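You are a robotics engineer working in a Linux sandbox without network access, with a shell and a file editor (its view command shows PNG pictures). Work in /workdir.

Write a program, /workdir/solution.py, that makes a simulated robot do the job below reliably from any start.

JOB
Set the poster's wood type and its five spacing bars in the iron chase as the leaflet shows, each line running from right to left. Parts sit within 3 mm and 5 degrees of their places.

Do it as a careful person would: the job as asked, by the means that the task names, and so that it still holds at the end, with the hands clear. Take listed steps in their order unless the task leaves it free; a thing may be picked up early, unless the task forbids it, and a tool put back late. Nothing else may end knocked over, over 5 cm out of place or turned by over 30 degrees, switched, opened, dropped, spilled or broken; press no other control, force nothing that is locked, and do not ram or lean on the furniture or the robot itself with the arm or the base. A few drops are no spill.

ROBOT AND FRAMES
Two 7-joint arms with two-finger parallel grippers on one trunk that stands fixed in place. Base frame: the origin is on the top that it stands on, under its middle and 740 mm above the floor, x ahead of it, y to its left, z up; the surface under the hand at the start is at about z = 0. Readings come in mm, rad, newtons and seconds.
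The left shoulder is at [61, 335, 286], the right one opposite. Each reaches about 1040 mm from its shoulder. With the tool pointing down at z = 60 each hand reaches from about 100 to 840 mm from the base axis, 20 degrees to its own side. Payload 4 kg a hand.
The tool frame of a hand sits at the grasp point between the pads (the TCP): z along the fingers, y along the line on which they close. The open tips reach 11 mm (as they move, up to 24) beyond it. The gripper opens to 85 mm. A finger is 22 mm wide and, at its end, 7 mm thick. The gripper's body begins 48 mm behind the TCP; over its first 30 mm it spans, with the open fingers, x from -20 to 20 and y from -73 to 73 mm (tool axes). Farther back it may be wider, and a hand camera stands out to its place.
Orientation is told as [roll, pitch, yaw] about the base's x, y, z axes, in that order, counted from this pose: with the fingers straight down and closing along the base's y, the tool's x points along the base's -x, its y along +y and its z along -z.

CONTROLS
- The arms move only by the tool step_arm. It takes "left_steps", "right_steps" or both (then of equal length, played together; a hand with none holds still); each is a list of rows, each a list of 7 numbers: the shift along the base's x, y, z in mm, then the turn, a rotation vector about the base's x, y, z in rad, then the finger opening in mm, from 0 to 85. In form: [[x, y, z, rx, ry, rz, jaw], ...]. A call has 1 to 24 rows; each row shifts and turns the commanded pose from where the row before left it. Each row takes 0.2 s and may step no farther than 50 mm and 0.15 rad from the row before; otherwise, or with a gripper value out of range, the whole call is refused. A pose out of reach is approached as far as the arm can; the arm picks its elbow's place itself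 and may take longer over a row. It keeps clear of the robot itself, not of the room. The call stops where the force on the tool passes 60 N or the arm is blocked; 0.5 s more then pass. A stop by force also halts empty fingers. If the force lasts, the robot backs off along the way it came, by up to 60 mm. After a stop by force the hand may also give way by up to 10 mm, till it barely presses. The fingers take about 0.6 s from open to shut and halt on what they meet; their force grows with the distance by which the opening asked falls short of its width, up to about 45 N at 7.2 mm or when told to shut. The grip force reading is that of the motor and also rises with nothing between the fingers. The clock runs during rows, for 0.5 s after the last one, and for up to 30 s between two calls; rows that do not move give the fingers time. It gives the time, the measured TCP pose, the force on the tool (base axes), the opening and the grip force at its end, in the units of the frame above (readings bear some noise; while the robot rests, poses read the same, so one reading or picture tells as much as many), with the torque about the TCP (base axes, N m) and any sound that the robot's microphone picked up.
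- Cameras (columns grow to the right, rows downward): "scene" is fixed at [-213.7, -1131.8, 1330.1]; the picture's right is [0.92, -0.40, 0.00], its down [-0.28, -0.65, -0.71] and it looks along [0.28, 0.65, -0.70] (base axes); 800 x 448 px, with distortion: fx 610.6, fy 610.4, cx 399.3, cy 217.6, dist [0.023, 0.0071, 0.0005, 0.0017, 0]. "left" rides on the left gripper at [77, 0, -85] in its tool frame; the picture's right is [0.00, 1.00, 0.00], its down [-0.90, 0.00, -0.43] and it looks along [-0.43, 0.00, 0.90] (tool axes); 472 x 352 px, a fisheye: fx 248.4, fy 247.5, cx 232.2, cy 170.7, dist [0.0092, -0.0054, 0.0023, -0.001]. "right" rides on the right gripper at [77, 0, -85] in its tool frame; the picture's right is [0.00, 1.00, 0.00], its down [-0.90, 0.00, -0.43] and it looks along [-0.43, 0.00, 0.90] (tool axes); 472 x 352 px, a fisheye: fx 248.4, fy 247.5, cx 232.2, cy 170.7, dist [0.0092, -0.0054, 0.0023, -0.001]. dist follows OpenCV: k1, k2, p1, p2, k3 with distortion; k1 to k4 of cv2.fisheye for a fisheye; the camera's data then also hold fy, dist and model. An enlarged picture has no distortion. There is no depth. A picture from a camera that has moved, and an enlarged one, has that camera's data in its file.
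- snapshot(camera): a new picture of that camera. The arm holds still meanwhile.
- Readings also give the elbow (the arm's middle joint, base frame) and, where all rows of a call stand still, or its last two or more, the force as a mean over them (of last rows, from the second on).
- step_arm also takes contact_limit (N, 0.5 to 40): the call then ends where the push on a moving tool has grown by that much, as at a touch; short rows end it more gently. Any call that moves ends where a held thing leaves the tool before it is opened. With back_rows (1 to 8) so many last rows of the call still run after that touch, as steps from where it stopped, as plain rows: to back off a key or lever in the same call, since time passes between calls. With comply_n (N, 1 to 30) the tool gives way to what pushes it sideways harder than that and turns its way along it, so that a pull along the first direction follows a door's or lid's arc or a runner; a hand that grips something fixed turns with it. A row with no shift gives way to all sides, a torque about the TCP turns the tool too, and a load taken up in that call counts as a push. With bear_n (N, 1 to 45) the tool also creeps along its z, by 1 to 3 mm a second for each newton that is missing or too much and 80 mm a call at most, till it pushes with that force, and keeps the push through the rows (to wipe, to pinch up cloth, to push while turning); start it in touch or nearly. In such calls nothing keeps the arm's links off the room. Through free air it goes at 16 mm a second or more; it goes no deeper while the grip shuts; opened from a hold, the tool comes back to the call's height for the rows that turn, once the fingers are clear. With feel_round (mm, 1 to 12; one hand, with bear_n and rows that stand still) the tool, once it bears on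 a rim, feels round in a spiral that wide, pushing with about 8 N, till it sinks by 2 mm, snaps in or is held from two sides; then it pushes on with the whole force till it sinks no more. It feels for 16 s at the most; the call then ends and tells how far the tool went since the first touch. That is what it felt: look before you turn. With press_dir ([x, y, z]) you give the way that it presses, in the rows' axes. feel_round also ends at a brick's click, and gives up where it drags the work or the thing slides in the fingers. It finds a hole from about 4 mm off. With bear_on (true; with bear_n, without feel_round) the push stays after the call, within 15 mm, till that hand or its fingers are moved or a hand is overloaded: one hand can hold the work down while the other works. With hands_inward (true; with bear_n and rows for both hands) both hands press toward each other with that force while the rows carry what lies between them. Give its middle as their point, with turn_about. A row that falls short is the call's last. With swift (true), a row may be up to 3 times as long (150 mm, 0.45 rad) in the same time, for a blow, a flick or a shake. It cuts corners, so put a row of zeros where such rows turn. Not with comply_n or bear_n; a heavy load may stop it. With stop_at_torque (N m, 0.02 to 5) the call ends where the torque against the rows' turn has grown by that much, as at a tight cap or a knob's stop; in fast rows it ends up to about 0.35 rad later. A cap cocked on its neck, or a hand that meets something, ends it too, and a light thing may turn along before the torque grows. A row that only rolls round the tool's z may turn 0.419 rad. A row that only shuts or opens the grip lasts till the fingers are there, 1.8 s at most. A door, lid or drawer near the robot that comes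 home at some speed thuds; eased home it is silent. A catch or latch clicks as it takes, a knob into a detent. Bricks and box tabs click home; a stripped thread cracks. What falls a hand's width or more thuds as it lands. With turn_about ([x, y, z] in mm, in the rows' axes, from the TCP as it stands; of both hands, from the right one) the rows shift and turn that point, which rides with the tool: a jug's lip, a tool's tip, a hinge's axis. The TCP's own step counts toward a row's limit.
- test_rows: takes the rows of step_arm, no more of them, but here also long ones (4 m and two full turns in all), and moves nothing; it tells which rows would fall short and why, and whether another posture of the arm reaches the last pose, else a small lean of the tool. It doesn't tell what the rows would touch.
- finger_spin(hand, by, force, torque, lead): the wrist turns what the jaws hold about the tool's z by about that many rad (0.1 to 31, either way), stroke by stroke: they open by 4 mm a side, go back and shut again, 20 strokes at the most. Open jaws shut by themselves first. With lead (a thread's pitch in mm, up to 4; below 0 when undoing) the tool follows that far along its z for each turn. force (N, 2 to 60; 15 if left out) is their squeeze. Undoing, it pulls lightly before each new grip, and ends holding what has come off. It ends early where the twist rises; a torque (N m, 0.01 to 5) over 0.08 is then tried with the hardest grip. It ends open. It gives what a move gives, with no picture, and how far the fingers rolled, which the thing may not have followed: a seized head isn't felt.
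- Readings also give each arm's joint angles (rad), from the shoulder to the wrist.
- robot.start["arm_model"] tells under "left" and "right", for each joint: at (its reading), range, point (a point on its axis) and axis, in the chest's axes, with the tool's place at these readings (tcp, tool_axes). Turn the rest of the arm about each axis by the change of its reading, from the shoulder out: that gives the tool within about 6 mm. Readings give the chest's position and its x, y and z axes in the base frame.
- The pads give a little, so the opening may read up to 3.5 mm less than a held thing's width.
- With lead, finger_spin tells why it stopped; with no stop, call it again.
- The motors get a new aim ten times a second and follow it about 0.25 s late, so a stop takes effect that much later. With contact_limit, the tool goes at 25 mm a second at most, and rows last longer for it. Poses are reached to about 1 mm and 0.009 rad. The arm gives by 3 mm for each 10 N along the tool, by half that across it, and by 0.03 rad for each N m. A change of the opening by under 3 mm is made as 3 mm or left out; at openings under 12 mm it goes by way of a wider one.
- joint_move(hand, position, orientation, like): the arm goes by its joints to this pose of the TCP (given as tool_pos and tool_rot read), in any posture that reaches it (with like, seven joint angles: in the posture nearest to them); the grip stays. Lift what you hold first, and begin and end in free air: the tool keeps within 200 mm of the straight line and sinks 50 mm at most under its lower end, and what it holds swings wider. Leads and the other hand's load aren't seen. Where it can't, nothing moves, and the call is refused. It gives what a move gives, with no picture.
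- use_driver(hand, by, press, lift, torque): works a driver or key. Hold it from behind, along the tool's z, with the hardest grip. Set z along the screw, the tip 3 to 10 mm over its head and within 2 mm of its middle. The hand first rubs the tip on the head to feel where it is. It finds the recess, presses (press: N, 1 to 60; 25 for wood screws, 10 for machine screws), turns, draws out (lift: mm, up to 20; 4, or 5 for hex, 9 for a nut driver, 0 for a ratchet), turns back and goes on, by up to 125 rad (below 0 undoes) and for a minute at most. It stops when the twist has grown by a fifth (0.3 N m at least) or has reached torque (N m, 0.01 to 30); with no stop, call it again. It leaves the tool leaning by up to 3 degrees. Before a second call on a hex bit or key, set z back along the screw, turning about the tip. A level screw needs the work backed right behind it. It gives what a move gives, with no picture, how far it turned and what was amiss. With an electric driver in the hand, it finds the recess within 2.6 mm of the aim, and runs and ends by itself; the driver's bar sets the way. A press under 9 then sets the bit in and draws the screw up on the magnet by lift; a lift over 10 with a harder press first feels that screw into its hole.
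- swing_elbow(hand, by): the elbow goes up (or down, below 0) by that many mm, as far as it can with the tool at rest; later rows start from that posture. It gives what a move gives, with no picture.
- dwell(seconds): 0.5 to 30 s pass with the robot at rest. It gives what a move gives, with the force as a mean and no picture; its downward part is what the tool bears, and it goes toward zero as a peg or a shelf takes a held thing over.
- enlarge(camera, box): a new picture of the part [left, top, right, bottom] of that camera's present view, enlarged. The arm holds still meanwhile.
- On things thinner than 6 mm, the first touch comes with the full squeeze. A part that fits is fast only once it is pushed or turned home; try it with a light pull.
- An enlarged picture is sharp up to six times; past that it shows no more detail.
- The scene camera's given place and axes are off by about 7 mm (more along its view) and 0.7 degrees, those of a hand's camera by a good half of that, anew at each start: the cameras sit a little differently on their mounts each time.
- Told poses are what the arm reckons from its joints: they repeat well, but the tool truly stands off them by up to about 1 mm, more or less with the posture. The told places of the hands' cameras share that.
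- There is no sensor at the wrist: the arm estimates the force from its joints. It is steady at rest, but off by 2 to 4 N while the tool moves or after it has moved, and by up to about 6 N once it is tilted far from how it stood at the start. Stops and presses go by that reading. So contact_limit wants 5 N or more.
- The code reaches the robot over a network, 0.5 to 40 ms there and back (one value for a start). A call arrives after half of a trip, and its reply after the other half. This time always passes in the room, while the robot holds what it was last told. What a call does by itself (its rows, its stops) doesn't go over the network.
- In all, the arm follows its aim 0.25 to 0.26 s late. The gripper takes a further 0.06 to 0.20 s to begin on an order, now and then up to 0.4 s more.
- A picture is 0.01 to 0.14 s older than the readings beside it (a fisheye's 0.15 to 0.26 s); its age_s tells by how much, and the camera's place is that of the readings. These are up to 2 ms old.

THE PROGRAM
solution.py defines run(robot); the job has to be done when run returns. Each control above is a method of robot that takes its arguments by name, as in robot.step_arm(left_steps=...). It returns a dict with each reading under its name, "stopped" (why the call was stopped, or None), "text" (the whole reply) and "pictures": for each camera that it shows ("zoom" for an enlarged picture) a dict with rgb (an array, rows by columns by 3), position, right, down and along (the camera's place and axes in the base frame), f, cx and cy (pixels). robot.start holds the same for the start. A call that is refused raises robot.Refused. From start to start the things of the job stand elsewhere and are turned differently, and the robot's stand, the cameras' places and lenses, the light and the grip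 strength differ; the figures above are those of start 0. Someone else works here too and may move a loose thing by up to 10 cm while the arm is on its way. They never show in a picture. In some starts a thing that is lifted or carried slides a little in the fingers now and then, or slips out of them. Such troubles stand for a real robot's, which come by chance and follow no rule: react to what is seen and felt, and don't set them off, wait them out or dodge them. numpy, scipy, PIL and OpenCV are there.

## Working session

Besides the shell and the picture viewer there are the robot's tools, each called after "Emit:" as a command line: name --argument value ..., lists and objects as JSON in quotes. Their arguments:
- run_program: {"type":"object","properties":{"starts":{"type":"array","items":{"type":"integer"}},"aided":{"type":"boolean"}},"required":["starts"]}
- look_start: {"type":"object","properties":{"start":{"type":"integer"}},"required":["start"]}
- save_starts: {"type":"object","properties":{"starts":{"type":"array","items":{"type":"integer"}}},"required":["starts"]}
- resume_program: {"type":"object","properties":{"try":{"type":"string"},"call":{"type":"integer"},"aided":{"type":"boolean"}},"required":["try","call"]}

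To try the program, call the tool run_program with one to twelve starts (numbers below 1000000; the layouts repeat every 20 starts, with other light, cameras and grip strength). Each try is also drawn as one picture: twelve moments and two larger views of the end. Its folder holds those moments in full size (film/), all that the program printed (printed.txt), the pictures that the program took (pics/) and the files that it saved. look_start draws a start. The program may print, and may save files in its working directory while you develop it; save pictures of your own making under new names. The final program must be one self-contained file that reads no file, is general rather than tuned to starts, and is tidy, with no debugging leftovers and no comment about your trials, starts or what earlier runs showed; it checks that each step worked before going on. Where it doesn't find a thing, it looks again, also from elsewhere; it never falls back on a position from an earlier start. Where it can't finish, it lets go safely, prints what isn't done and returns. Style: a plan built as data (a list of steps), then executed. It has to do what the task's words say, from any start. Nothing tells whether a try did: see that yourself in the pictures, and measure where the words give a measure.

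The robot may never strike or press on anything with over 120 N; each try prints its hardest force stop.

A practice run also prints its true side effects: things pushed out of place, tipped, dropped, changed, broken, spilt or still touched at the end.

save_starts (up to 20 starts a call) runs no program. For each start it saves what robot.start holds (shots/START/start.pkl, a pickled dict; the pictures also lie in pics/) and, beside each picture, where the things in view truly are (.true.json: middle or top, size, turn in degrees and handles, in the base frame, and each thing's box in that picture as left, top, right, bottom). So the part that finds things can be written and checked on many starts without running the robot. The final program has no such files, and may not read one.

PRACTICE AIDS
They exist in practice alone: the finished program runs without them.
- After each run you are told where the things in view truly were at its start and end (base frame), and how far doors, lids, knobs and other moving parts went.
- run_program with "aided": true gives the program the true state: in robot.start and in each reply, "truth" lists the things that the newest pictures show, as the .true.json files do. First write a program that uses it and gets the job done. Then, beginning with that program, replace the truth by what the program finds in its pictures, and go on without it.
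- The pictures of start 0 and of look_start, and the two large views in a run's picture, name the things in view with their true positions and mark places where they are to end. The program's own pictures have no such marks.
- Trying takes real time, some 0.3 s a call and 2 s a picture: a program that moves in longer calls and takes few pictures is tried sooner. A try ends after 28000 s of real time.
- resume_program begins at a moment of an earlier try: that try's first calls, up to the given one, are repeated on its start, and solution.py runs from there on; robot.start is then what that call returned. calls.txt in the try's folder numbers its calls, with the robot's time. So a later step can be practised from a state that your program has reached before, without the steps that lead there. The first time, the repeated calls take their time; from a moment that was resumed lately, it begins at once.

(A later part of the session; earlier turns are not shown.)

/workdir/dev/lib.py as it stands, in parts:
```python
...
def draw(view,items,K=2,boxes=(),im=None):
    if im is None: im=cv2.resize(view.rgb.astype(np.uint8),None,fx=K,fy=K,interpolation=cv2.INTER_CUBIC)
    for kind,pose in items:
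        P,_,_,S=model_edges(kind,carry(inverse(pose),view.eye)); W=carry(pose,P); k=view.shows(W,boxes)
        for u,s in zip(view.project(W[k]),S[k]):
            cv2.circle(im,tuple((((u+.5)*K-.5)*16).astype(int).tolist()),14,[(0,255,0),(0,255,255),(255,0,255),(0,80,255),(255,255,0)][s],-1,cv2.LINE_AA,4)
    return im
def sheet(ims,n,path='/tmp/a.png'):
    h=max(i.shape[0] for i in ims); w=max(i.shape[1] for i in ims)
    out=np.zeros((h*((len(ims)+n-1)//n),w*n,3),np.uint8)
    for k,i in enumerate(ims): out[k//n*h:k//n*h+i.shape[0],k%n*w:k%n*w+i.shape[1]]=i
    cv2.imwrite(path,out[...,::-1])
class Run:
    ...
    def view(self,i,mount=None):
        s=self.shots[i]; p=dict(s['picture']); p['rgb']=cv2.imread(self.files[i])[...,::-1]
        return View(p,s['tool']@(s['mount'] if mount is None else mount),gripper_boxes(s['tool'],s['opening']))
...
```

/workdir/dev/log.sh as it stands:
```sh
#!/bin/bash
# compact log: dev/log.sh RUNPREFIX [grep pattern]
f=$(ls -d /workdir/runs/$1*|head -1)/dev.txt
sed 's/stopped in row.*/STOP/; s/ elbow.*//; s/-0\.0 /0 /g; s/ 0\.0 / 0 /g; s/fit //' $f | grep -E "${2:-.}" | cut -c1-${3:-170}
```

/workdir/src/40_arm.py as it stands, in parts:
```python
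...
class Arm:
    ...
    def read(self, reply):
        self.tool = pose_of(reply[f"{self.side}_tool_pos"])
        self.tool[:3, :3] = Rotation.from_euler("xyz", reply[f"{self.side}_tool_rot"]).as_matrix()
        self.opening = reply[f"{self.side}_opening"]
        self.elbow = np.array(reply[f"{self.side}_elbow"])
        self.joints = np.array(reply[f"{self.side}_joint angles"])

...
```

Emit:
run_program --starts '[10,11,12,13,14,15,16,17]'

```text
start 10: the program ran to its end; ended at 903 s after 628 calls; force stops 0; side effects: none; picture: runs/033_start10/film.png
truly, at the start (base frame, mm): iron type chase middle [260.0, 128.0, 23.0], turned -90.0 degrees; short spacing bar middle [285.0, 296.0, 20.0], turned -90.0 degrees; short spacing bar middle [285.0, -152.0, 20.0], turned -90.0 degrees; long spacing bar middle [385.0, 128.0, 20.0], turned -90.0 degrees; long spacing bar middle [433.0, 128.0, 20.0], turned -90.0 degrees; long spacing bar middle [180.0, -272.0, 20.0], turned -90.0 degrees; letter a block middle [250.0, -285.0, 24.0], turned -90.0 degrees; letter t block middle [327.0, 431.0, 24.0], turned -90.0 degrees; letter e block middle [327.0, 363.0, 24.0], turned -90.0 degrees; letter l block middle [250.0, -217.0, 24.0], turned -90.0 degrees; letter i block middle [404.0, -285.0, 24.0], turned -90.0 degrees; letter e block middle [250.0, 431.0, 24.0], turned -90.0 degrees; letter r block middle [250.0, 363.0, 24.0], turned -90.0 degrees; letter o block middle [327.0, -217.0, 24.0], turned -90.0 degrees; letter u block middle [404.0, 363.0, 24.0], turned -90.0 degrees; letter v block middle [250.0, -353.0, 24.0], turned -90.0 degrees
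truly, at the end (base frame, mm): iron type chase middle [260.0, 128.0, 23.0], turned -90.0 degrees; short spacing bar middle [260.0, 228.0, 25.0], turned -90.0 degrees; short spacing bar middle [260.0, 27.0, 25.0], turned -90.0 degrees; long spacing bar middle [322.0, 128.0, 25.0], turned -90.0 degrees; long spacing bar middle [198.0, 128.0, 25.0], turned -90.0 degrees; long spacing bar middle [261.0, 128.0, 25.0], turned -90.0 degrees; letter a block middle [291.0, 53.0, 29.0], turned -90.0 degrees; letter t block middle [291.0, 83.0, 29.0], turned -90.0 degrees; letter e block middle [291.0, 110.0, 29.0], turned -90.0 degrees; letter l block middle [291.0, 135.0, 29.0], turned -90.0 degrees; letter i block middle [291.0, 156.0, 29.0], turned -90.0 degrees; letter e block middle [230.0, 139.0, 29.0], turned -90.0 degrees; letter r block middle [230.0, 166.0, 29.0], turned -90.0 degrees; letter o block middle [229.0, 51.0, 29.0], turned -90.0 degrees; letter u block middle [230.0, 81.0, 29.0], turned -90.0 degrees; letter v block middle [230.0, 110.0, 29.0], turned -90.0 degrees
T at (44, 31): the fingers didn't close on the T as planned
All parts are set.

start 11: the program ran to its end; ended at 1102 s after 736 calls; force stops 0; side effects: none; picture: runs/033_start11/film.png
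truly, at the start (base frame, mm): iron type chase middle [260.0, 128.0, 23.0], turned -90.0 degrees; short spacing bar middle [285.0, 296.0, 20.0], turned -90.0 degrees; short spacing bar middle [285.0, -152.0, 20.0], turned -90.0 degrees; long spacing bar middle [385.0, 128.0, 20.0], turned -90.0 degrees; long spacing bar middle [433.0, 128.0, 20.0], turned -90.0 degrees; long spacing bar middle [180.0, -272.0, 20.0], turned -90.0 degrees; letter a block middle [250.0, -285.0, 24.0], turned -90.0 degrees; letter t block middle [327.0, 431.0, 24.0], turned -90.0 degrees; letter e block middle [327.0, 363.0, 24.0], turned -90.0 degrees; letter l block middle [250.0, -217.0, 24.0], turned -90.0 degrees; letter i block middle [404.0, -285.0, 24.0], turned -90.0 degrees; letter e block middle [250.0, 431.0, 24.0], turned -90.0 degrees; letter r block middle [250.0, 363.0, 24.0], turned -90.0 degrees; letter o block middle [327.0, -217.0, 24.0], turned -90.0 degrees; letter u block middle [404.0, 363.0, 24.0], turned -90.0 degrees; letter v block middle [250.0, -353.0, 24.0], turned -90.0 degrees
truly, at the end (base frame, mm): iron type chase middle [260.0, 128.0, 23.0], turned -90.0 degrees; short spacing bar middle [260.0, 228.0, 25.0], turned -90.0 degrees; short spacing bar middle [260.0, 27.0, 25.0], turned -90.0 degrees; long spacing bar middle [322.0, 128.0, 25.0], turned -90.0 degrees; long spacing bar middle [199.0, 128.0, 25.0], turned -90.0 degrees; long spacing bar middle [261.0, 127.0, 25.0], turned -90.0 degrees; letter a block middle [291.0, 52.0, 29.0], turned -90.0 degrees; letter t block middle [291.0, 83.0, 29.0], turned -90.0 degrees; letter e block middle [291.0, 109.0, 29.0], turned -90.0 degrees; letter l block middle [291.0, 135.0, 29.0], turned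 -90.0 degrees; letter i block middle [291.0, 157.0, 29.0], turned -90.0 degrees; letter e block middle [229.0, 138.0, 29.0], turned -90.0 degrees; letter r block middle [229.0, 165.0, 29.0], turned -90.0 degrees; letter o block middle [229.0, 51.0, 29.0], turned -90.0 degrees; letter u block middle [229.0, 80.0, 29.0], turned -90.0 degrees; letter v block middle [229.0, 109.0, 29.0], turned -90.0 degrees
short bar at (100, 0): the chase isn't where it was
short bar at (100, 0): the short bar slipped out of the fingers
V at (18, -31): the V slipped out of the fingers
! at (-86, -31): the ! slipped out of the fingers
All parts are set.

start 12: the program ran to its end; ended at 831 s after 577 calls; force stops 0; side effects: none; picture: runs/033_start12/film.png
truly, at the start (base frame, mm): iron type chase middle [259.0, 131.0, 23.0], turned -90.0 degrees; short spacing bar middle [285.0, 299.0, 20.0], turned -90.0 degrees; short spacing bar middle [283.0, -149.0, 20.0], turned -90.0 degrees; long spacing bar middle [384.0, 130.0, 20.0], turned -90.0 degrees; long spacing bar middle [432.0, 130.0, 20.0], turned -90.0 degrees; long spacing bar middle [177.0, -269.0, 20.0], turned -90.0 degrees; letter a block middle [247.0, -282.0, 24.0], turned -90.0 degrees; letter t block middle [328.0, 434.0, 24.0], turned -90.0 degrees; letter e block middle [327.0, 366.0, 24.0], turned -90.0 degrees; letter l block middle [248.0, -214.0, 24.0], turned -90.0 degrees; letter i block middle [401.0, -283.0, 24.0], turned -90.0 degrees; letter e block middle [251.0, 434.0, 24.0], turned -90.0 degrees; letter r block middle [250.0, 366.0, 24.0], turned -90.0 degrees; letter o block middle [325.0, -214.0, 24.0], turned -90.0 degrees; letter u block middle [404.0, 365.0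, 24.0], turned -90.0 degrees; letter v block middle [247.0, -350.0, 24.0], turned -90.0 degrees
truly, at the end (base frame, mm): iron type chase middle [259.0, 131.0, 23.0], turned -90.0 degrees; short spacing bar middle [260.0, 231.0, 25.0], turned -90.0 degrees; short spacing bar middle [259.0, 30.0, 25.0], turned -90.0 degrees; long spacing bar middle [321.0, 131.0, 25.0], turned -90.0 degrees; long spacing bar middle [198.0, 131.0, 25.0], turned -90.0 degrees; long spacing bar middle [260.0, 131.0, 25.0], turned -90.0 degrees; letter a block middle [290.0, 55.0, 29.0], turned -90.0 degrees; letter t block middle [290.0, 86.0, 29.0], turned -90.0 degrees; letter e block middle [290.0, 112.0, 29.0], turned -90.0 degrees; letter l block middle [290.0, 138.0, 29.0], turned -90.0 degrees; letter i block middle [291.0, 159.0, 29.0], turned -90.0 degrees; letter e block middle [229.0, 141.0, 29.0], turned -90.0 degrees; letter r block middle [229.0, 168.0, 29.0], turned -90.0 degrees; letter o block middle [229.0, 54.0, 29.0], turned -90.0 degrees; letter u block middle [229.0, 83.0, 29.0], turned -90.0 degrees; letter v block middle [229.0, 112.0, 29.0], turned -90.0 degrees
All parts are set.

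start 13: the program ran to its end; ended at 1210 s after 803 calls; force stops 0; side effects: none; picture: runs/033_start13/film.png
truly, at the start (base frame, mm): iron type chase middle [260.0, 128.0, 23.0], turned -90.0 degrees; short spacing bar middle [285.0, 296.0, 20.0], turned -90.0 degrees; short spacing bar middle [285.0, -152.0, 20.0], turned -90.0 degrees; long spacing bar middle [385.0, 128.0, 20.0], turned -90.0 degrees; long spacing bar middle [433.0, 128.0, 20.0], turned -90.0 degrees; long spacing bar middle [180.0, -272.0, 20.0], turned -90.0 degrees; letter a block middle [250.0, -285.0, 24.0], turned -90.0 degrees; letter t block middle [327.0, 431.0, 24.0], turned -90.0 degrees; letter e block middle [327.0, 363.0, 24.0], turned -90.0 degrees; letter l block middle [250.0, -217.0, 24.0], turned -90.0 degrees; letter i block middle [404.0, -285.0, 24.0], turned -90.0 degrees; letter e block middle [250.0, 431.0, 24.0], turned -90.0 degrees; letter r block middle [250.0, 363.0, 24.0], turned -90.0 degrees; letter o block middle [327.0, -217.0, 24.0], turned -90.0 degrees; letter u block middle [404.0, 363.0, 24.0], turned -90.0 degrees; letter v block middle [250.0, -353.0, 24.0], turned -90.0 degrees
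truly, at the end (base frame, mm): iron type chase middle [260.0, 128.0, 23.0], turned -90.0 degrees; short spacing bar middle [260.0, 228.0, 25.0], turned -90.0 degrees; short spacing bar middle [260.0, 27.0, 25.0], turned -90.0 degrees; long spacing bar middle [322.0, 128.0, 25.0], turned -90.0 degrees; long spacing bar middle [199.0, 128.0, 25.0], turned -90.0 degrees; long spacing bar middle [261.0, 128.0, 25.0], turned -90.0 degrees; letter a block middle [291.0, 52.0, 29.0], turned -90.0 degrees; letter t block middle [291.0, 83.0, 29.0], turned -90.0 degrees; letter e block middle [291.0, 109.0, 29.0], turned -90.0 degrees; letter l block middle [291.0, 135.0, 29.0], turned -90.0 degrees; letter i block middle [291.0, 156.0, 29.0], turned -90.0 degrees; letter e block middle [230.0, 138.0, 29.0], turned -90.0 degrees; letter r block middle [230.0, 166.0, 29.0], turned -90.0 degrees; letter o block middle [230.0, 51.0, 29.0], turned -90.0 degrees; letter u block middle [230.0, 80.0, 29.0], turned -90.0 degrees; letter v block middle [230.0, 110.0, 29.0], turned -90.0 degrees
I at (-29, 31): the fingers didn't close on the I as planned
I at (-29, 31): the fingers didn't close on the I as planned
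I at (-29, 31): the fingers didn't close on the I as planned
I at (-29, 31): the fingers didn't close on the I as planned
I at (-29, 31): the fingers didn't close on the I as planned
I at (-29, 31): the fingers didn't close on the I as planned
I at (-29, 31): the fingers didn't close on the I as planned
All parts are set.

start 14: the program ran to its end; ended at 856 s after 604 calls; force stops 0; side effects: none; picture: runs/033_start14/film.png
truly, at the start (base frame, mm): iron type chase middle [260.0, 128.0, 23.0], turned -90.0 degrees; short spacing bar middle [285.0, 296.0, 20.0], turned -90.0 degrees; short spacing bar middle [285.0, -152.0, 20.0], turned -90.0 degrees; long spacing bar middle [385.0, 128.0, 20.0], turned -90.0 degrees; long spacing bar middle [433.0, 128.0, 20.0], turned -90.0 degrees; long spacing bar middle [180.0, -272.0, 20.0], turned -90.0 degrees; letter a block middle [250.0, -285.0, 24.0], turned -90.0 degrees; letter t block middle [327.0, 431.0, 24.0], turned -90.0 degrees; letter e block middle [327.0, 363.0, 24.0], turned -90.0 degrees; letter l block middle [250.0, -217.0, 24.0], turned -90.0 degrees; letter i block middle [404.0, -285.0, 24.0], turned -90.0 degrees; letter e block middle [250.0, 431.0, 24.0], turned -90.0 degrees; letter r block middle [250.0, 363.0, 24.0], turned -90.0 degrees; letter o block middle [327.0, -217.0, 24.0], turned -90.0 degrees; letter u block middle [404.0, 363.0, 24.0], turned -90.0 degrees; letter v block middle [250.0, -353.0, 24.0], turned -90.0 degrees
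truly, at the end (base frame, mm): iron type chase middle [260.0, 128.0, 23.0], turned -90.0 degrees; short spacing bar middle [260.0, 228.0, 25.0], turned -90.0 degrees; short spacing bar middle [260.0, 27.0, 25.0], turned -90.0 degrees; long spacing bar middle [322.0, 128.0, 25.0], turned -90.0 degrees; long spacing bar middle [199.0, 128.0, 25.0], turned -90.0 degrees; long spacing bar middle [261.0, 128.0, 25.0], turned -90.0 degrees; letter a block middle [291.0, 53.0, 29.0], turned -90.0 degrees; letter t block middle [291.0, 83.0, 29.0], turned -90.0 degrees; letter e block middle [291.0, 110.0, 29.0], turned -90.0 degrees; letter l block middle [291.0, 135.0, 29.0], turned -90.0 degrees; letter i block middle [291.0, 156.0, 29.0], turned -90.0 degrees; letter e block middle [230.0, 138.0, 29.0], turned -90.0 degrees; letter r block middle [230.0, 165.0, 29.0], turned -90.0 degrees; letter o block middle [230.0, 51.0, 29.0], turned -90.0 degrees; letter u block middle [230.0, 80.0, 29.0], turned -90.0 degrees; letter v block middle [229.0, 109.0, 29.0], turned -90.0 degrees
All parts are set.

start 15: the program ran to its end; ended at 873 s after 611 calls; force stops 0; side effects: none; picture: runs/033_start15/film.png
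truly, at the start (base frame, mm): iron type chase middle [260.0, 128.0, 23.0], turned -90.0 degrees; short spacing bar middle [285.0, 296.0, 20.0], turned -90.0 degrees; short spacing bar middle [285.0, -152.0, 20.0], turned -90.0 degrees; long spacing bar middle [385.0, 128.0, 20.0], turned -90.0 degrees; long spacing bar middle [433.0, 128.0, 20.0], turned -90.0 degrees; long spacing bar middle [180.0, -272.0, 20.0], turned -90.0 degrees; letter a block middle [250.0, -285.0, 24.0], turned -90.0 degrees; letter t block middle [327.0, 431.0, 24.0], turned -90.0 degrees; letter e block middle [327.0, 363.0, 24.0], turned -90.0 degrees; letter l block middle [250.0, -217.0, 24.0], turned -90.0 degrees; letter i block middle [404.0, -285.0, 24.0], turned -90.0 degrees; letter e block middle [250.0, 431.0, 24.0], turned -90.0 degrees; letter r block middle [250.0, 363.0, 24.0], turned -90.0 degrees; letter o block middle [327.0, -217.0, 24.0], turned -90.0 degrees; letter u block middle [404.0, 363.0, 24.0], turned -90.0 degrees; letter v block middle [250.0, -353.0, 24.0], turned -90.0 degrees
truly, at the end (base frame, mm): iron type chase middle [260.0, 128.0, 23.0], turned -90.0 degrees; short spacing bar middle [260.0, 228.0, 25.0], turned -90.0 degrees; short spacing bar middle [260.0, 27.0, 25.0], turned -90.0 degrees; long spacing bar middle [322.0, 128.0, 25.0], turned -90.0 degrees; long spacing bar middle [198.0, 128.0, 25.0], turned -90.0 degrees; long spacing bar middle [261.0, 128.0, 25.0], turned -90.0 degrees; letter a block middle [291.0, 52.0, 29.0], turned -90.0 degrees; letter t block middle [291.0, 83.0, 29.0], turned -90.0 degrees; letter e block middle [291.0, 110.0, 29.0], turned -90.0 degrees; letter l block middle [291.0, 135.0, 29.0], turned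 -90.0 degrees; letter i block middle [291.0, 156.0, 29.0], turned -90.0 degrees; letter e block middle [230.0, 138.0, 29.0], turned -90.0 degrees; letter r block middle [229.0, 165.0, 29.0], turned -90.0 degrees; letter o block middle [230.0, 51.0, 29.0], turned -90.0 degrees; letter u block middle [230.0, 80.0, 29.0], turned -90.0 degrees; letter v block middle [230.0, 109.0, 29.0], turned -90.0 degrees
All parts are set.

start 16: the program ran to its end; ended at 906 s after 634 calls; force stops 0; side effects: none; picture: runs/033_start16/film.png
truly, at the start (base frame, mm): iron type chase middle [260.0, 128.0, 23.0], turned -90.0 degrees; short spacing bar middle [285.0, 296.0, 20.0], turned -90.0 degrees; short spacing bar middle [285.0, -152.0, 20.0], turned -90.0 degrees; long spacing bar middle [385.0, 128.0, 20.0], turned -90.0 degrees; long spacing bar middle [433.0, 128.0, 20.0], turned -90.0 degrees; long spacing bar middle [180.0, -272.0, 20.0], turned -90.0 degrees; letter a block middle [250.0, -285.0, 24.0], turned -90.0 degrees; letter t block middle [327.0, 431.0, 24.0], turned -90.0 degrees; letter e block middle [327.0, 363.0, 24.0], turned -90.0 degrees; letter l block middle [250.0, -217.0, 24.0], turned -90.0 degrees; letter i block middle [404.0, -285.0, 24.0], turned -90.0 degrees; letter e block middle [250.0, 431.0, 24.0], turned -90.0 degrees; letter r block middle [250.0, 363.0, 24.0], turned -90.0 degrees; letter o block middle [327.0, -217.0, 24.0], turned -90.0 degrees; letter u block middle [404.0, 363.0, 24.0], turned -90.0 degrees; letter v block middle [250.0, -353.0, 24.0], turned -90.0 degrees
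truly, at the end (base frame, mm): iron type chase middle [260.0, 128.0, 23.0], turned -90.0 degrees; short spacing bar middle [260.0, 228.0, 25.0], turned -90.0 degrees; short spacing bar middle [260.0, 27.0, 25.0], turned -90.0 degrees; long spacing bar middle [322.0, 128.0, 25.0], turned -90.0 degrees; long spacing bar middle [198.0, 128.0, 25.0], turned -90.0 degrees; long spacing bar middle [261.0, 128.0, 25.0], turned -90.0 degrees; letter a block middle [291.0, 53.0, 29.0], turned -90.0 degrees; letter t block middle [291.0, 83.0, 29.0], turned -90.0 degrees; letter e block middle [291.0, 110.0, 29.0], turned -90.0 degrees; letter l block middle [291.0, 135.0, 29.0], turned -90.0 degrees; letter i block middle [291.0, 156.0, 29.0], turned -90.0 degrees; letter e block middle [230.0, 138.0, 29.0], turned -90.0 degrees; letter r block middle [230.0, 165.0, 29.0], turned -90.0 degrees; letter o block middle [229.0, 51.0, 29.0], turned -90.0 degrees; letter u block middle [230.0, 80.0, 29.0], turned -90.0 degrees; letter v block middle [230.0, 109.0, 29.0], turned -90.0 degrees
short bar at (100, 0): the chase isn't where it was
T at (44, 31): the T isn't where it was
All parts are set.

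start 17: the program ran to its end; ended at 1060 s after 718 calls; force stops 0; side effects: none; picture: runs/033_start17/film.png
truly, at the start (base frame, mm): iron type chase middle [260.0, 128.0, 23.0], turned -90.0 degrees; short spacing bar middle [285.0, 296.0, 20.0], turned -90.0 degrees; short spacing bar middle [285.0, -152.0, 20.0], turned -90.0 degrees; long spacing bar middle [385.0, 128.0, 20.0], turned -90.0 degrees; long spacing bar middle [433.0, 128.0, 20.0], turned -90.0 degrees; long spacing bar middle [180.0, -272.0, 20.0], turned -90.0 degrees; letter a block middle [250.0, -285.0, 24.0], turned -90.0 degrees; letter t block middle [327.0, 431.0, 24.0], turned -90.0 degrees; letter e block middle [327.0, 363.0, 24.0], turned -90.0 degrees; letter l block middle [250.0, -217.0, 24.0], turned -90.0 degrees; letter i block middle [404.0, -285.0, 24.0], turned -90.0 degrees; letter e block middle [250.0, 431.0, 24.0], turned -90.0 degrees; letter r block middle [250.0, 363.0, 24.0], turned -90.0 degrees; letter o block middle [327.0, -217.0, 24.0], turned -90.0 degrees; letter u block middle [404.0, 363.0, 24.0], turned -90.0 degrees; letter v block middle [250.0, -353.0, 24.0], turned -90.0 degrees
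truly, at the end (base frame, mm): iron type chase middle [260.0, 128.0, 23.0], turned -90.0 degrees; short spacing bar middle [260.0, 228.0, 25.0], turned -90.0 degrees; short spacing bar middle [260.0, 27.0, 25.0], turned -90.0 degrees; long spacing bar middle [322.0, 128.0, 25.0], turned -90.0 degrees; long spacing bar middle [198.0, 128.0, 25.0], turned -90.0 degrees; long spacing bar middle [261.0, 127.0, 25.0], turned -90.0 degrees; letter a block middle [291.0, 53.0, 29.0], turned -90.0 degrees; letter t block middle [291.0, 83.0, 29.0], turned -90.0 degrees; letter e block middle [291.0, 110.0, 29.0], turned -90.0 degrees; letter l block middle [291.0, 135.0, 29.0], turned -90.0 degrees; letter i block middle [291.0, 156.0, 29.0], turned -90.0 degrees; letter e block middle [230.0, 138.0, 29.0], turned -90.0 degrees; letter r block middle [230.0, 165.0, 29.0], turned -90.0 degrees; letter o block middle [229.0, 50.0, 29.0], turned -90.0 degrees; letter u block middle [230.0, 79.0, 29.0], turned -90.0 degrees; letter v block middle [230.0, 109.0, 29.0], turned -90.0 degrees
long bar at (0, -61): the long bar slipped out of the fingers
T at (44, 31): the T slipped out of the fingers
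R at (-38, -31): the R slipped out of the fingers
T at (-66, -31): the T slipped out of the fingers
All parts are set.
```

```bash
cd /workdir; for s in 10 11 12 13 14 15 16 17; do echo "== $s"; dev/log.sh 033_start$s "set:" 500 | tail -1; dev/log.sh 033_start$s "TROUBLE (work|survey|cal)|stray|adopt|unwound|text|FALSE|END|correct|follow" 150; done
```

```text
== 10
   set: s(0.4,0.3,-0.0) s(-0.2,0.2,-0.0) l(0.2,0.6,0.0) l(0.3,-0.3,-0.1) A(0.3,0.6,-0.1) T(0.4,0.5,-0.3) E(0.5,0.4,-0.2) L(0.3,0.5,0.1) I(0.5,0.5,-0.0) E(0.6,0.4,0.2) R(0.6,0.4,0.1) l(0.0,1.3,0.0) O(0.3,-0.1,0.3) U(-0.6,0.2,-0.3) V(-0.5,0.7,-0.3) E(-0.4,0.5,-0.1) R(0.1,0.5,-0.1) T(0.1,0.3,-0.1) !(-0.3,0.2,-0.0) unseen []
   TROUBLE work_on the fingers didn't close on the T as planned
END t=901 calls=581 real=1035
== 11
   set: s(0.3,0.1,0.0) s(-0.2,0.2,-0.0) l(-0.0,0.4,0.0) l(0.0,-0.2,-0.1) A(0.5,0.6,-0.1) T(0.6,0.4,-0.3) E(0.8,0.4,0.3) L(0.8,0.5,0.2) I(0.0,0.6,-0.0) E(0.2,0.4,0.2) R(-0.2,0.4,-0.2) l(0.3,1.0,-0.0) O(0.3,0.0,-0.4) U(0.2,-0.4,0.1) V(0.3,-0.1,0.1) E(0.4,0.0,0.3) R(0.8,-0.3,0.3) T(0.9,0.6,0.1) !(0.3,-0.2,-0.3) unseen []
   TROUBLE calibrate the chase isn't where it was
   TROUBLE survey the chase isn't where it was
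   TROUBLE work_on the short bar slipped out of the fingers
   TROUBLE work_on the V slipped out of the fingers
   TROUBLE work_on the ! slipped out of the fingers
   stray ! views 4 last shot 150 rating 1.23 [269.5 -48.1 18.3 | -60.8 74.4 61.9] tilt 90
t=976 c=611 adopt ![269.5 -48.1 18.3 | -60.8 74.4 61.9]
END t=1102 calls=672 real=1225
== 12
   set: s(0.4,0.2,0.0) s(-0.0,0.4,-0.0) l(0.1,0.4,0.0) l(0.4,-0.2,-0.0) A(0.4,0.6,-0.1) T(0.5,0.5,-0.0) E(0.5,0.4,0.3) L(0.7,0.3,0.0) I(0.1,0.4,0.0) E(0.2,0.4,0.0) R(0.2,0.5,0.0) l(0.5,1.2,0.0) O(0.6,0.4,-0.1) U(0.6,0.0,-0.2) V(0.6,0.8,-0.2) E(0.7,0.6,0.2) R(1.2,0.1,0.0) T(1.2,0.2,-0.0) !(-0.4,0.7,-0.0) unseen []
END t=828 calls=533 real=953
== 13
   set: s(0.3,0.2,0.0) s(0.0,0.2,-0.0) l(0.4,0.4,-0.0) l(0.0,-0.1,-0.0) A(0.6,0.7,-0.1) T(0.6,0.5,0.2) E(0.7,0.5,0.1) L(0.9,0.6,0.2) I(1.0,0.7,0.0) E(0.7,0.5,0.2) R(0.4,0.5,0.0) l(0.2,1.1,0.0) O(0.4,0.2,0.1) U(-0.0,0.7,0.4) V(0.1,0.3,-0.2) E(0.3,0.7,0.1) R(0.6,0.1,0.3) T(0.7,0.4,0.0) !(0.5,0.2,-0.6) unseen []
   TROUBLE work_on the fingers didn't close on the I as planned
   TROUBLE work_on the fingers didn't close on the I as planned
   TROUBLE work_on the fingers didn't close on the I as planned
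   TROUBLE work_on the fingers didn't close on the I as planned
   TROUBLE work_on the fingers didn't close on the I as planned
   TROUBLE work_on the fingers didn't close on the I as planned
   TROUBLE work_on the fingers didn't close on the I as planned
END t=1208 calls=745 real=1367
== 14
   set: s(0.2,0.3,0.0) s(0.2,0.1,0.1) l(0.3,0.4,-0.0) l(0.1,-0.1,-0.0) A(0.5,0.6,-0.1) T(0.5,0.5,0.2) E(0.5,0.4,0.3) L(0.7,0.5,0.1) I(0.9,0.5,0.1) E(1.1,0.5,0.1) R(0.8,0.5,0.0) l(0.5,1.1,0.1) O(0.1,0.5,-0.3) U(0.1,0.4,0.0) V(0.3,-0.4,-0.1) E(0.5,0.3,-0.0) R(0.8,0.3,-0.1) T(1.0,0.1,-0.0) !(0.1,0.3,0.3) unseen []
END t=855 calls=558 real=980
== 15
   set: s(0.2,0.4,0.2) s(-0.0,0.2,-0.0) l(0.2,0.4,-0.0) l(0.4,-0.2,-0.0) A(0.6,0.6,-0.3) T(0.6,0.5,-0.0) E(0.8,0.4,0.4) L(0.8,0.5,-0.0) I(1.2,0.5,0.1) E(1.3,0.4,0.2) R(1.4,0.4,0.1) l(0.4,1.2,0.1) O(0.5,0.4,0.3) U(0.6,0.2,-0.1) V(0.4,0.6,0.2) E(0.4,0.4,0.2) R(0.8,-0.0,-0.2) T(0.9,0.7,-0.1) !(0.6,-0.4,0.2) unseen []
   FALSE lower_type
END t=872 calls=562 real=1036
== 16
   set: s(0.3,0.1,0.1) s(0.1,0.3,0.1) l(0.3,0.5,-0.0) l(0.3,-0.2,-0.0) A(0.6,0.6,-0.1) T(0.6,0.5,-0.1) E(0.8,0.4,-0.1) L(0.7,0.5,-0.0) I(1.1,0.6,-0.0) E(1.3,0.4,0.1) R(0.7,0.4,0.0) l(0.2,1.2,0.1) O(0.3,0.1,-0.6) U(0.3,0.3,-0.3) V(0.4,0.6,-0.1) E(0.5,0.6,0.1) R(0.9,0.1,-0.1) T(1.0,-0.2,-0.2) !(1.0,0.6,0.1) unseen []
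   TROUBLE calibrate the chase isn't where it was
   TROUBLE survey the chase isn't where it was
   TROUBLE work_on the T isn't where it was
END t=903 calls=584 real=1037
== 17
   set: s(0.2,0.4,-0.2) s(-0.0,0.2,-0.0) l(0.1,0.4,0.0) l(0.3,-0.1,-0.0) A(0.4,0.7,-0.0) T(0.5,0.5,-0.2) E(0.6,0.4,-0.2) L(0.7,0.5,0.0) I(1.0,0.6,0.1) E(1.2,0.5,0.2) R(0.9,0.4,0.1) l(0.4,1.2,-0.0) O(0.6,0.2,0.2) U(0.7,0.6,-0.2) V(0.8,0.6,-0.1) E(0.8,0.1,-0.2) R(0.9,0.3,-0.0) T(1.0,0.7,0.1) !(0.7,0.2,0.3) unseen []
   TROUBLE work_on the long bar slipped out of the fingers
   TROUBLE work_on the T slipped out of the fingers
   TROUBLE work_on the R slipped out of the fingers
   TROUBLE work_on the T slipped out of the fingers
END t=1058 calls=662 real=1188
```

View /workdir/runs/033_start17/film.png

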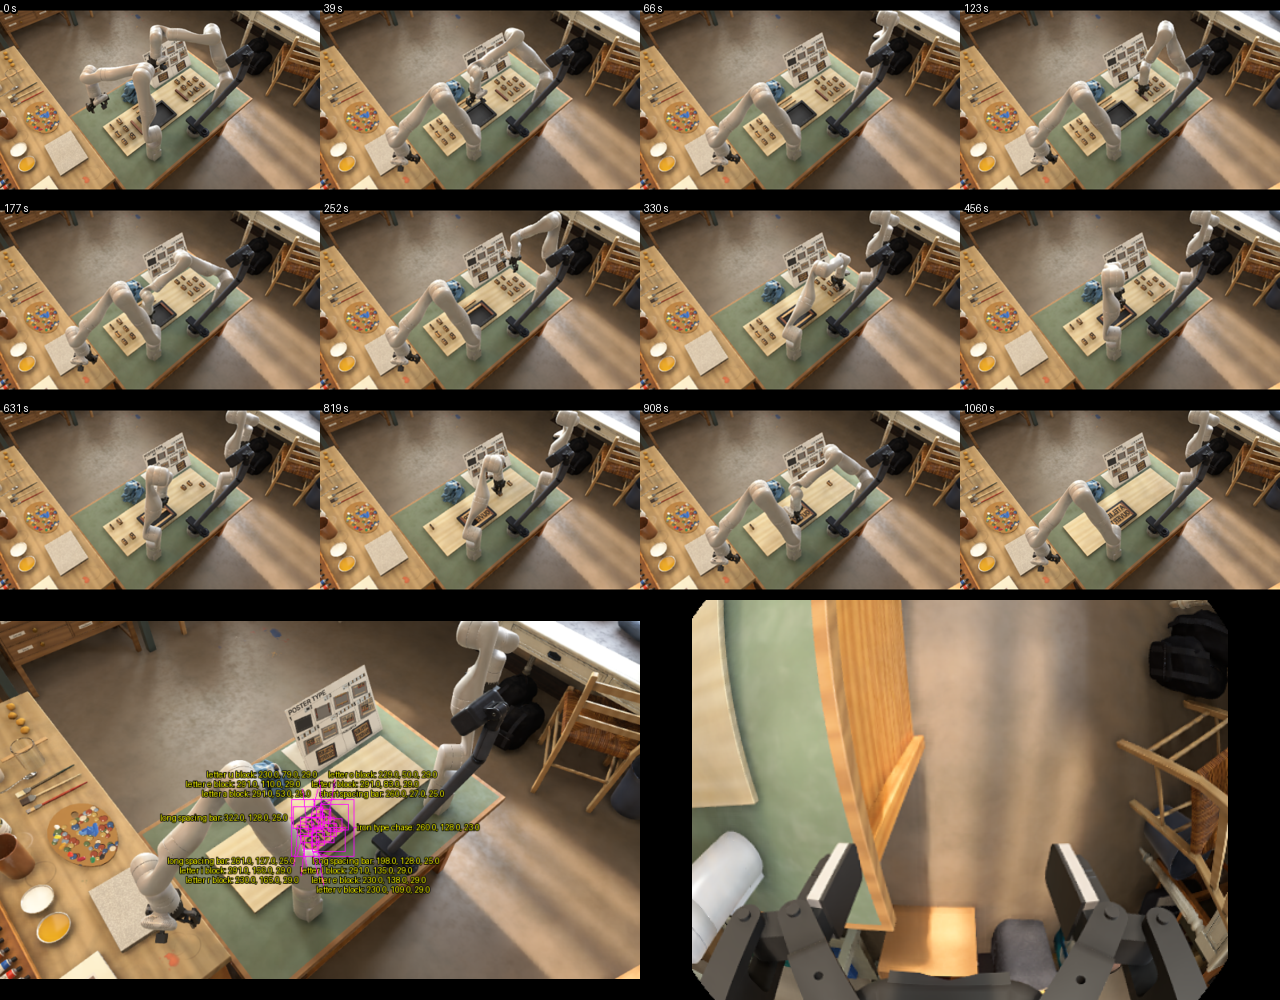

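```bash
cd /workdir && grep -n -B7 "TROUBLE take" runs/033_start13/dev.txt | grep -E "fit|take|send" | cut -c1-170 | head -40; grep -A6 "take I" runs/033_start13/dev.txt | tail -7 | cut -c1-170; for s in 11 16; do echo; grep -B6 -A12 "TROUBLE calibrate" runs/033_start$s/dev.txt | cut -c1-150; done; grep -B5 "TROUBLE take" runs/033_start10/dev.txt | cut -c1-150
```

```text
123-   fit fit_chase chase shot 55 q1.00 [0.1 0.5 -0.3 | 0.0 -0.1 0.1]
126-t=381 c=238 take I[404.4 -285.4 11.8 | -0.0 0.0 -89.5] right[-4.7 0.0 34.4 | 0.0 0.0 0.0]
127-   fit take I shot 56 q1.00 [0.2 -0.3 0.4 | 0.0 0.0 -0.5]
128-   fit look_in_hand I shot 57 q0.40 [-0.2 0.2 0.6 | 0.0 -1.3 0.0]
129:   TROUBLE take the fingers didn't close on the I as planned
134-   fit fit_chase chase shot 64 q1.00 [0.7 0.2 -0.0 | -0.0 -0.1 0.0]
138-t=438 c=268 take I[404.4 -285.5 12.2 | -0.0 0.0 -89.8] right[-4.7 0.0 34.4 | 0.0 0.0 0.0]
139-   fit take I shot 65 q1.00 [0.2 -0.6 -0.0 | -0.0 0.0 -0.3]
140-   fit look_in_hand I shot 66 q0.37 [-0.1 0.2 0.7 | -0.1 -1.2 0.1]
141:   TROUBLE take the fingers didn't close on the I as planned
146-   fit fit_chase chase shot 73 q1.00 [0.5 0.6 -0.1 | 0.0 -0.1 0.1]
150-t=495 c=298 take I[404.1 -285.1 11.5 | -0.0 -0.0 -89.8] right[-4.7 0.0 34.4 | 0.0 0.0 0.0]
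151-   fit take I shot 74 q1.00 [0.8 -0.2 0.4 | 0.0 -0.0 -0.1]
152-   fit look_in_hand I shot 75 q0.35 [-0.2 0.0 0.9 | -0.1 -1.2 0.1]
153:   TROUBLE take the fingers didn't close on the I as planned
158-   fit fit_chase chase shot 82 q1.00 [0.7 -0.0 -0.2 | -0.0 -0.0 0.1]
162-t=551 c=328 take I[404.0 -285.7 11.6 | -0.0 -0.0 -89.7] right[-4.7 0.0 34.4 | 0.0 0.0 0.0]
163-   fit take I shot 83 q1.00 [0.3 -0.2 0.6 | 0.0 0.0 -0.2]
164-   fit look_in_hand I shot 84 q0.47 [-0.4 0.2 0.7 | -0.0 -1.2 0.1]
165:   TROUBLE take the fingers didn't close on the I as planned
170-   fit fit_chase chase shot 91 q1.00 [0.9 0.5 -0.0 | -0.0 -0.1 0.1]
174-t=605 c=358 take I[404.1 -285.5 12.0 | -0.0 0.0 -89.8] right[-4.7 0.0 34.4 | 0.0 0.0 0.0]
175-   fit take I shot 92 q1.00 [0.2 -0.2 -0.2 | -0.0 -0.1 0.0]
176-   fit look_in_hand I shot 93 q0.38 [0.0 0.5 1.0 | -0.1 -1.1 0.1]
177:   TROUBLE take the fingers didn't close on the I as planned
182-   fit fit_chase chase shot 100 q1.00 [0.6 0.3 0.0 | -0.0 -0.1 0.1]
186-t=641 c=385 take I[404.4 -285.2 11.6 | -0.0 -0.0 -89.5] left[-4.7 0.0 34.4 | 0.0 0.0 0.0]
187-   fit take I shot 101 q1.00 [0.2 0.6 1.2 | 0.0 -0.0 -0.5]
188-   fit look_in_hand I shot 102 q0.54 [-0.3 0.1 -0.2 | -0.0 -1.2 0.0]
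189:   TROUBLE take the fingers didn't close on the I as planned
194-   fit fit_chase chase shot 109 q1.00 [0.6 0.1 0.0 | 0.0 0.1 0.3]
198-t=697 c=412 take I[405.1 -285.4 11.4 | -0.0 -0.0 -89.6] right[-4.7 0.0 34.4 | 0.0 0.0 0.0]
199-   fit take I shot 110 q1.00 [0.2 -0.1 0.7 | 0.0 0.0 -0.3]
200-   fit look_in_hand I shot 111 q0.53 [0.7 0.3 0.7 | -0.1 -1.2 0.1]
201:   TROUBLE take the fingers didn't close on the I as planned
   fit take I shot 119 q1.00 [-0.7 0.5 0.0 | 0.0 0.1 -0.0]
   fit look_in_hand I shot 120 q0.93 [0.3 0.7 0.6 | -0.1 -0.6 -0.0]
t=774 c=449 lower_type I at (-29, 31) right[-4.4 0.0 33.4 | -1.1 0.1 -180.0]
   fit look_in_hand I shot 121 q0.98 [-0.7 -0.0 -0.3 | -0.0 1.0 -0.0]
   fit fit_chase chase shot 122 q1.00 [0.2 0.0 0.3 | -0.0 -0.0 0.1]
t=786 c=459 seat I at (-29, 31) right[-4.4 0.0 33.6 | 0.5 0.2 -180.0] [260.3 127.9 12.2 | -0.0 0.0 -90.1] [291.4 160.1 55.5 | -0.3 0.2 90.0]
   seat [0.4 0.1 5.9 | 0.2 -0.4 0.2]

t=0 c=0 recover
t=0 c=0 survey
t=34 c=18 calibrate right
   fit sight chase shot 6 q0.67 [-0.8 -7.7 -5.1 | -0.2 0.1 0.2]
   TROUBLE calibrate the chase isn't where it was
   TROUBLE survey the chase isn't where it was
t=38 c=20 recover
t=42 c=22 survey
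t=67 c=37 calibrate left
   fit sight chase shot 13 q1.00 [7.0 0.0 -1.6 | 0.3 -0.1 -0.0]
   fit sight chase shot 14 q1.00 [-3.9 2.3 0.2 | 0.3 -0.0 -0.0]
   fit sight chase shot 15 q1.00 [-1.5 -2.4 1.4 | 0.1 0.3 0.1]
   fit sight chase shot 16 q1.00 [-3.0 2.3 -1.7 | 0.0 0.4 -0.1]
   send 47 left [259.9 127.5 39.0 | -0.1 0.1 -89.8] F [0.4 0.1 1.8] open 45.2 stopped in row 15 (left hand): the force on the tool changed by as much 
   fit sight chase shot 17 q1.00 [-0.4 -0.0 -0.1 | -0.2 -0.0 -0.0]
   mount [-76.2 -2.4 78.7 | 113.0 113.0 25.8] chase [259.9 127.7 12.2 | -0.0 -0.0 -90.0]
t=96 c=52 calibrate right

t=0 c=0 recover
t=0 c=0 survey
t=34 c=18 calibrate right
   fit sight chase shot 6 q0.65 [2.0 -9.2 1.6 | 0.1 0.3 0.6]
   TROUBLE calibrate the chase isn't where it was
   TROUBLE survey the chase isn't where it was
t=38 c=20 recover
t=42 c=22 survey
t=66 c=37 calibrate left
   fit sight chase shot 13 q1.00 [8.6 1.9 -1.0 | 0.1 -0.2 0.0]
   fit sight chase shot 14 q1.00 [-5.0 1.8 0.1 | 0.3 -0.1 0.0]
   fit sight chase shot 15 q1.00 [-1.1 -4.2 1.9 | 0.1 0.2 -0.1]
   fit sight chase shot 16 q1.00 [-3.0 2.7 -2.0 | 0.1 0.2 0.1]
   send 47 left [260.6 127.9 39.0 | 0.1 -0.2 -90.8] F [-0.6  0.5  0.9] open 45.1 stopped in row 14 (left hand): the force on the tool changed by as mu
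   fit sight chase shot 17 q1.00 [-0.0 0.3 -0.0 | -0.3 0.0 -0.1]
   mount [-72.7 -0.8 78.7 | 113.0 113.3 25.6] chase [260.3 127.5 12.2 | -0.0 -0.0 -90.3]
t=94 c=52 calibrate right
   fit fit_chase chase shot 40 q1.00 [0.3 -0.3 0.0 | 0.1 0.1 -0.0]
   set: s(0.5,0.5,0.0) s(-0.2,0.2,0.0) l(0.4,0.4,0.0) l(0.5,-0.1,-0.0) A(0.1,0.4,-0.4) unseen []
t=297 c=175 work_on T at (44, 31)
t=297 c=175 take T[327.1 430.5 11.0 | -0.0 0.0 -90.4] left[0.0 0.0 34.4 | 0.0 0.0 0.0]
   fit take T shot 41 q1.00 [-0.1 0.3 1.0 | -0.0 -0.0 0.1]
   TROUBLE take the fingers didn't close on the T as planned
```

```bash
cd /workdir && cat > /tmp/d.py <<'EOF'
exec(open('/workdir/dev/lib.py').read())
R=Run('033_start13'); ims=[]
for i in (57,93,120):
    v=R.view(i); f=max([f for f in R.fits if f['shot']==i],key=lambda f:f['q'])
    ims+= [v.rgb.astype(np.uint8), draw(v,[(f['kind'],f['pose'])],1,f['boxes'])]
sheet(ims,3)
for s in (10,11,12,13,14,15,16,17):
    R=Run('033_start%d'%s); best={}
    for f in R.fits:
        if f['who']=='look_in_hand': best[f['shot']]=max(best.get(f['shot'],(0,'')),(f['q'],f['kind']))
    print(s,sorted(['%.2f%s'%(q,k) for q,k in best.values()])[:9])
EOF
python3 /tmp/d.py
```

```text
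10 ['0.78R', '0.79I', '0.83T', '0.84E', '0.85E', '0.87E', '0.89A', '0.90!', '0.90R']
11 ['0.83E', '0.83T', '0.83long bar', '0.84!', '0.84!', '0.84E', '0.85E', '0.86E', '0.86T']
12 ['0.59T', '0.74R', '0.77E', '0.78E', '0.79E', '0.79E', '0.81E', '0.83E', '0.83T']
13 ['0.35I', '0.37I', '0.38I', '0.40I', '0.47I', '0.53I', '0.54I', '0.59T', '0.64T']
14 ['0.69R', '0.70R', '0.73R', '0.74E', '0.76E', '0.78E', '0.79E', '0.79E', '0.79T']
15 ['0.57E', '0.68T', '0.68T', '0.69E', '0.69R', '0.72R', '0.74R', '0.77E', '0.77R']
16 ['0.64T', '0.71R', '0.73T', '0.78E', '0.78E', '0.79E', '0.79E', '0.79E', '0.79T']
17 ['0.68R', '0.76long bar', '0.78E', '0.78long bar', '0.79E', '0.81T', '0.83E', '0.84T', '0.84T']
```

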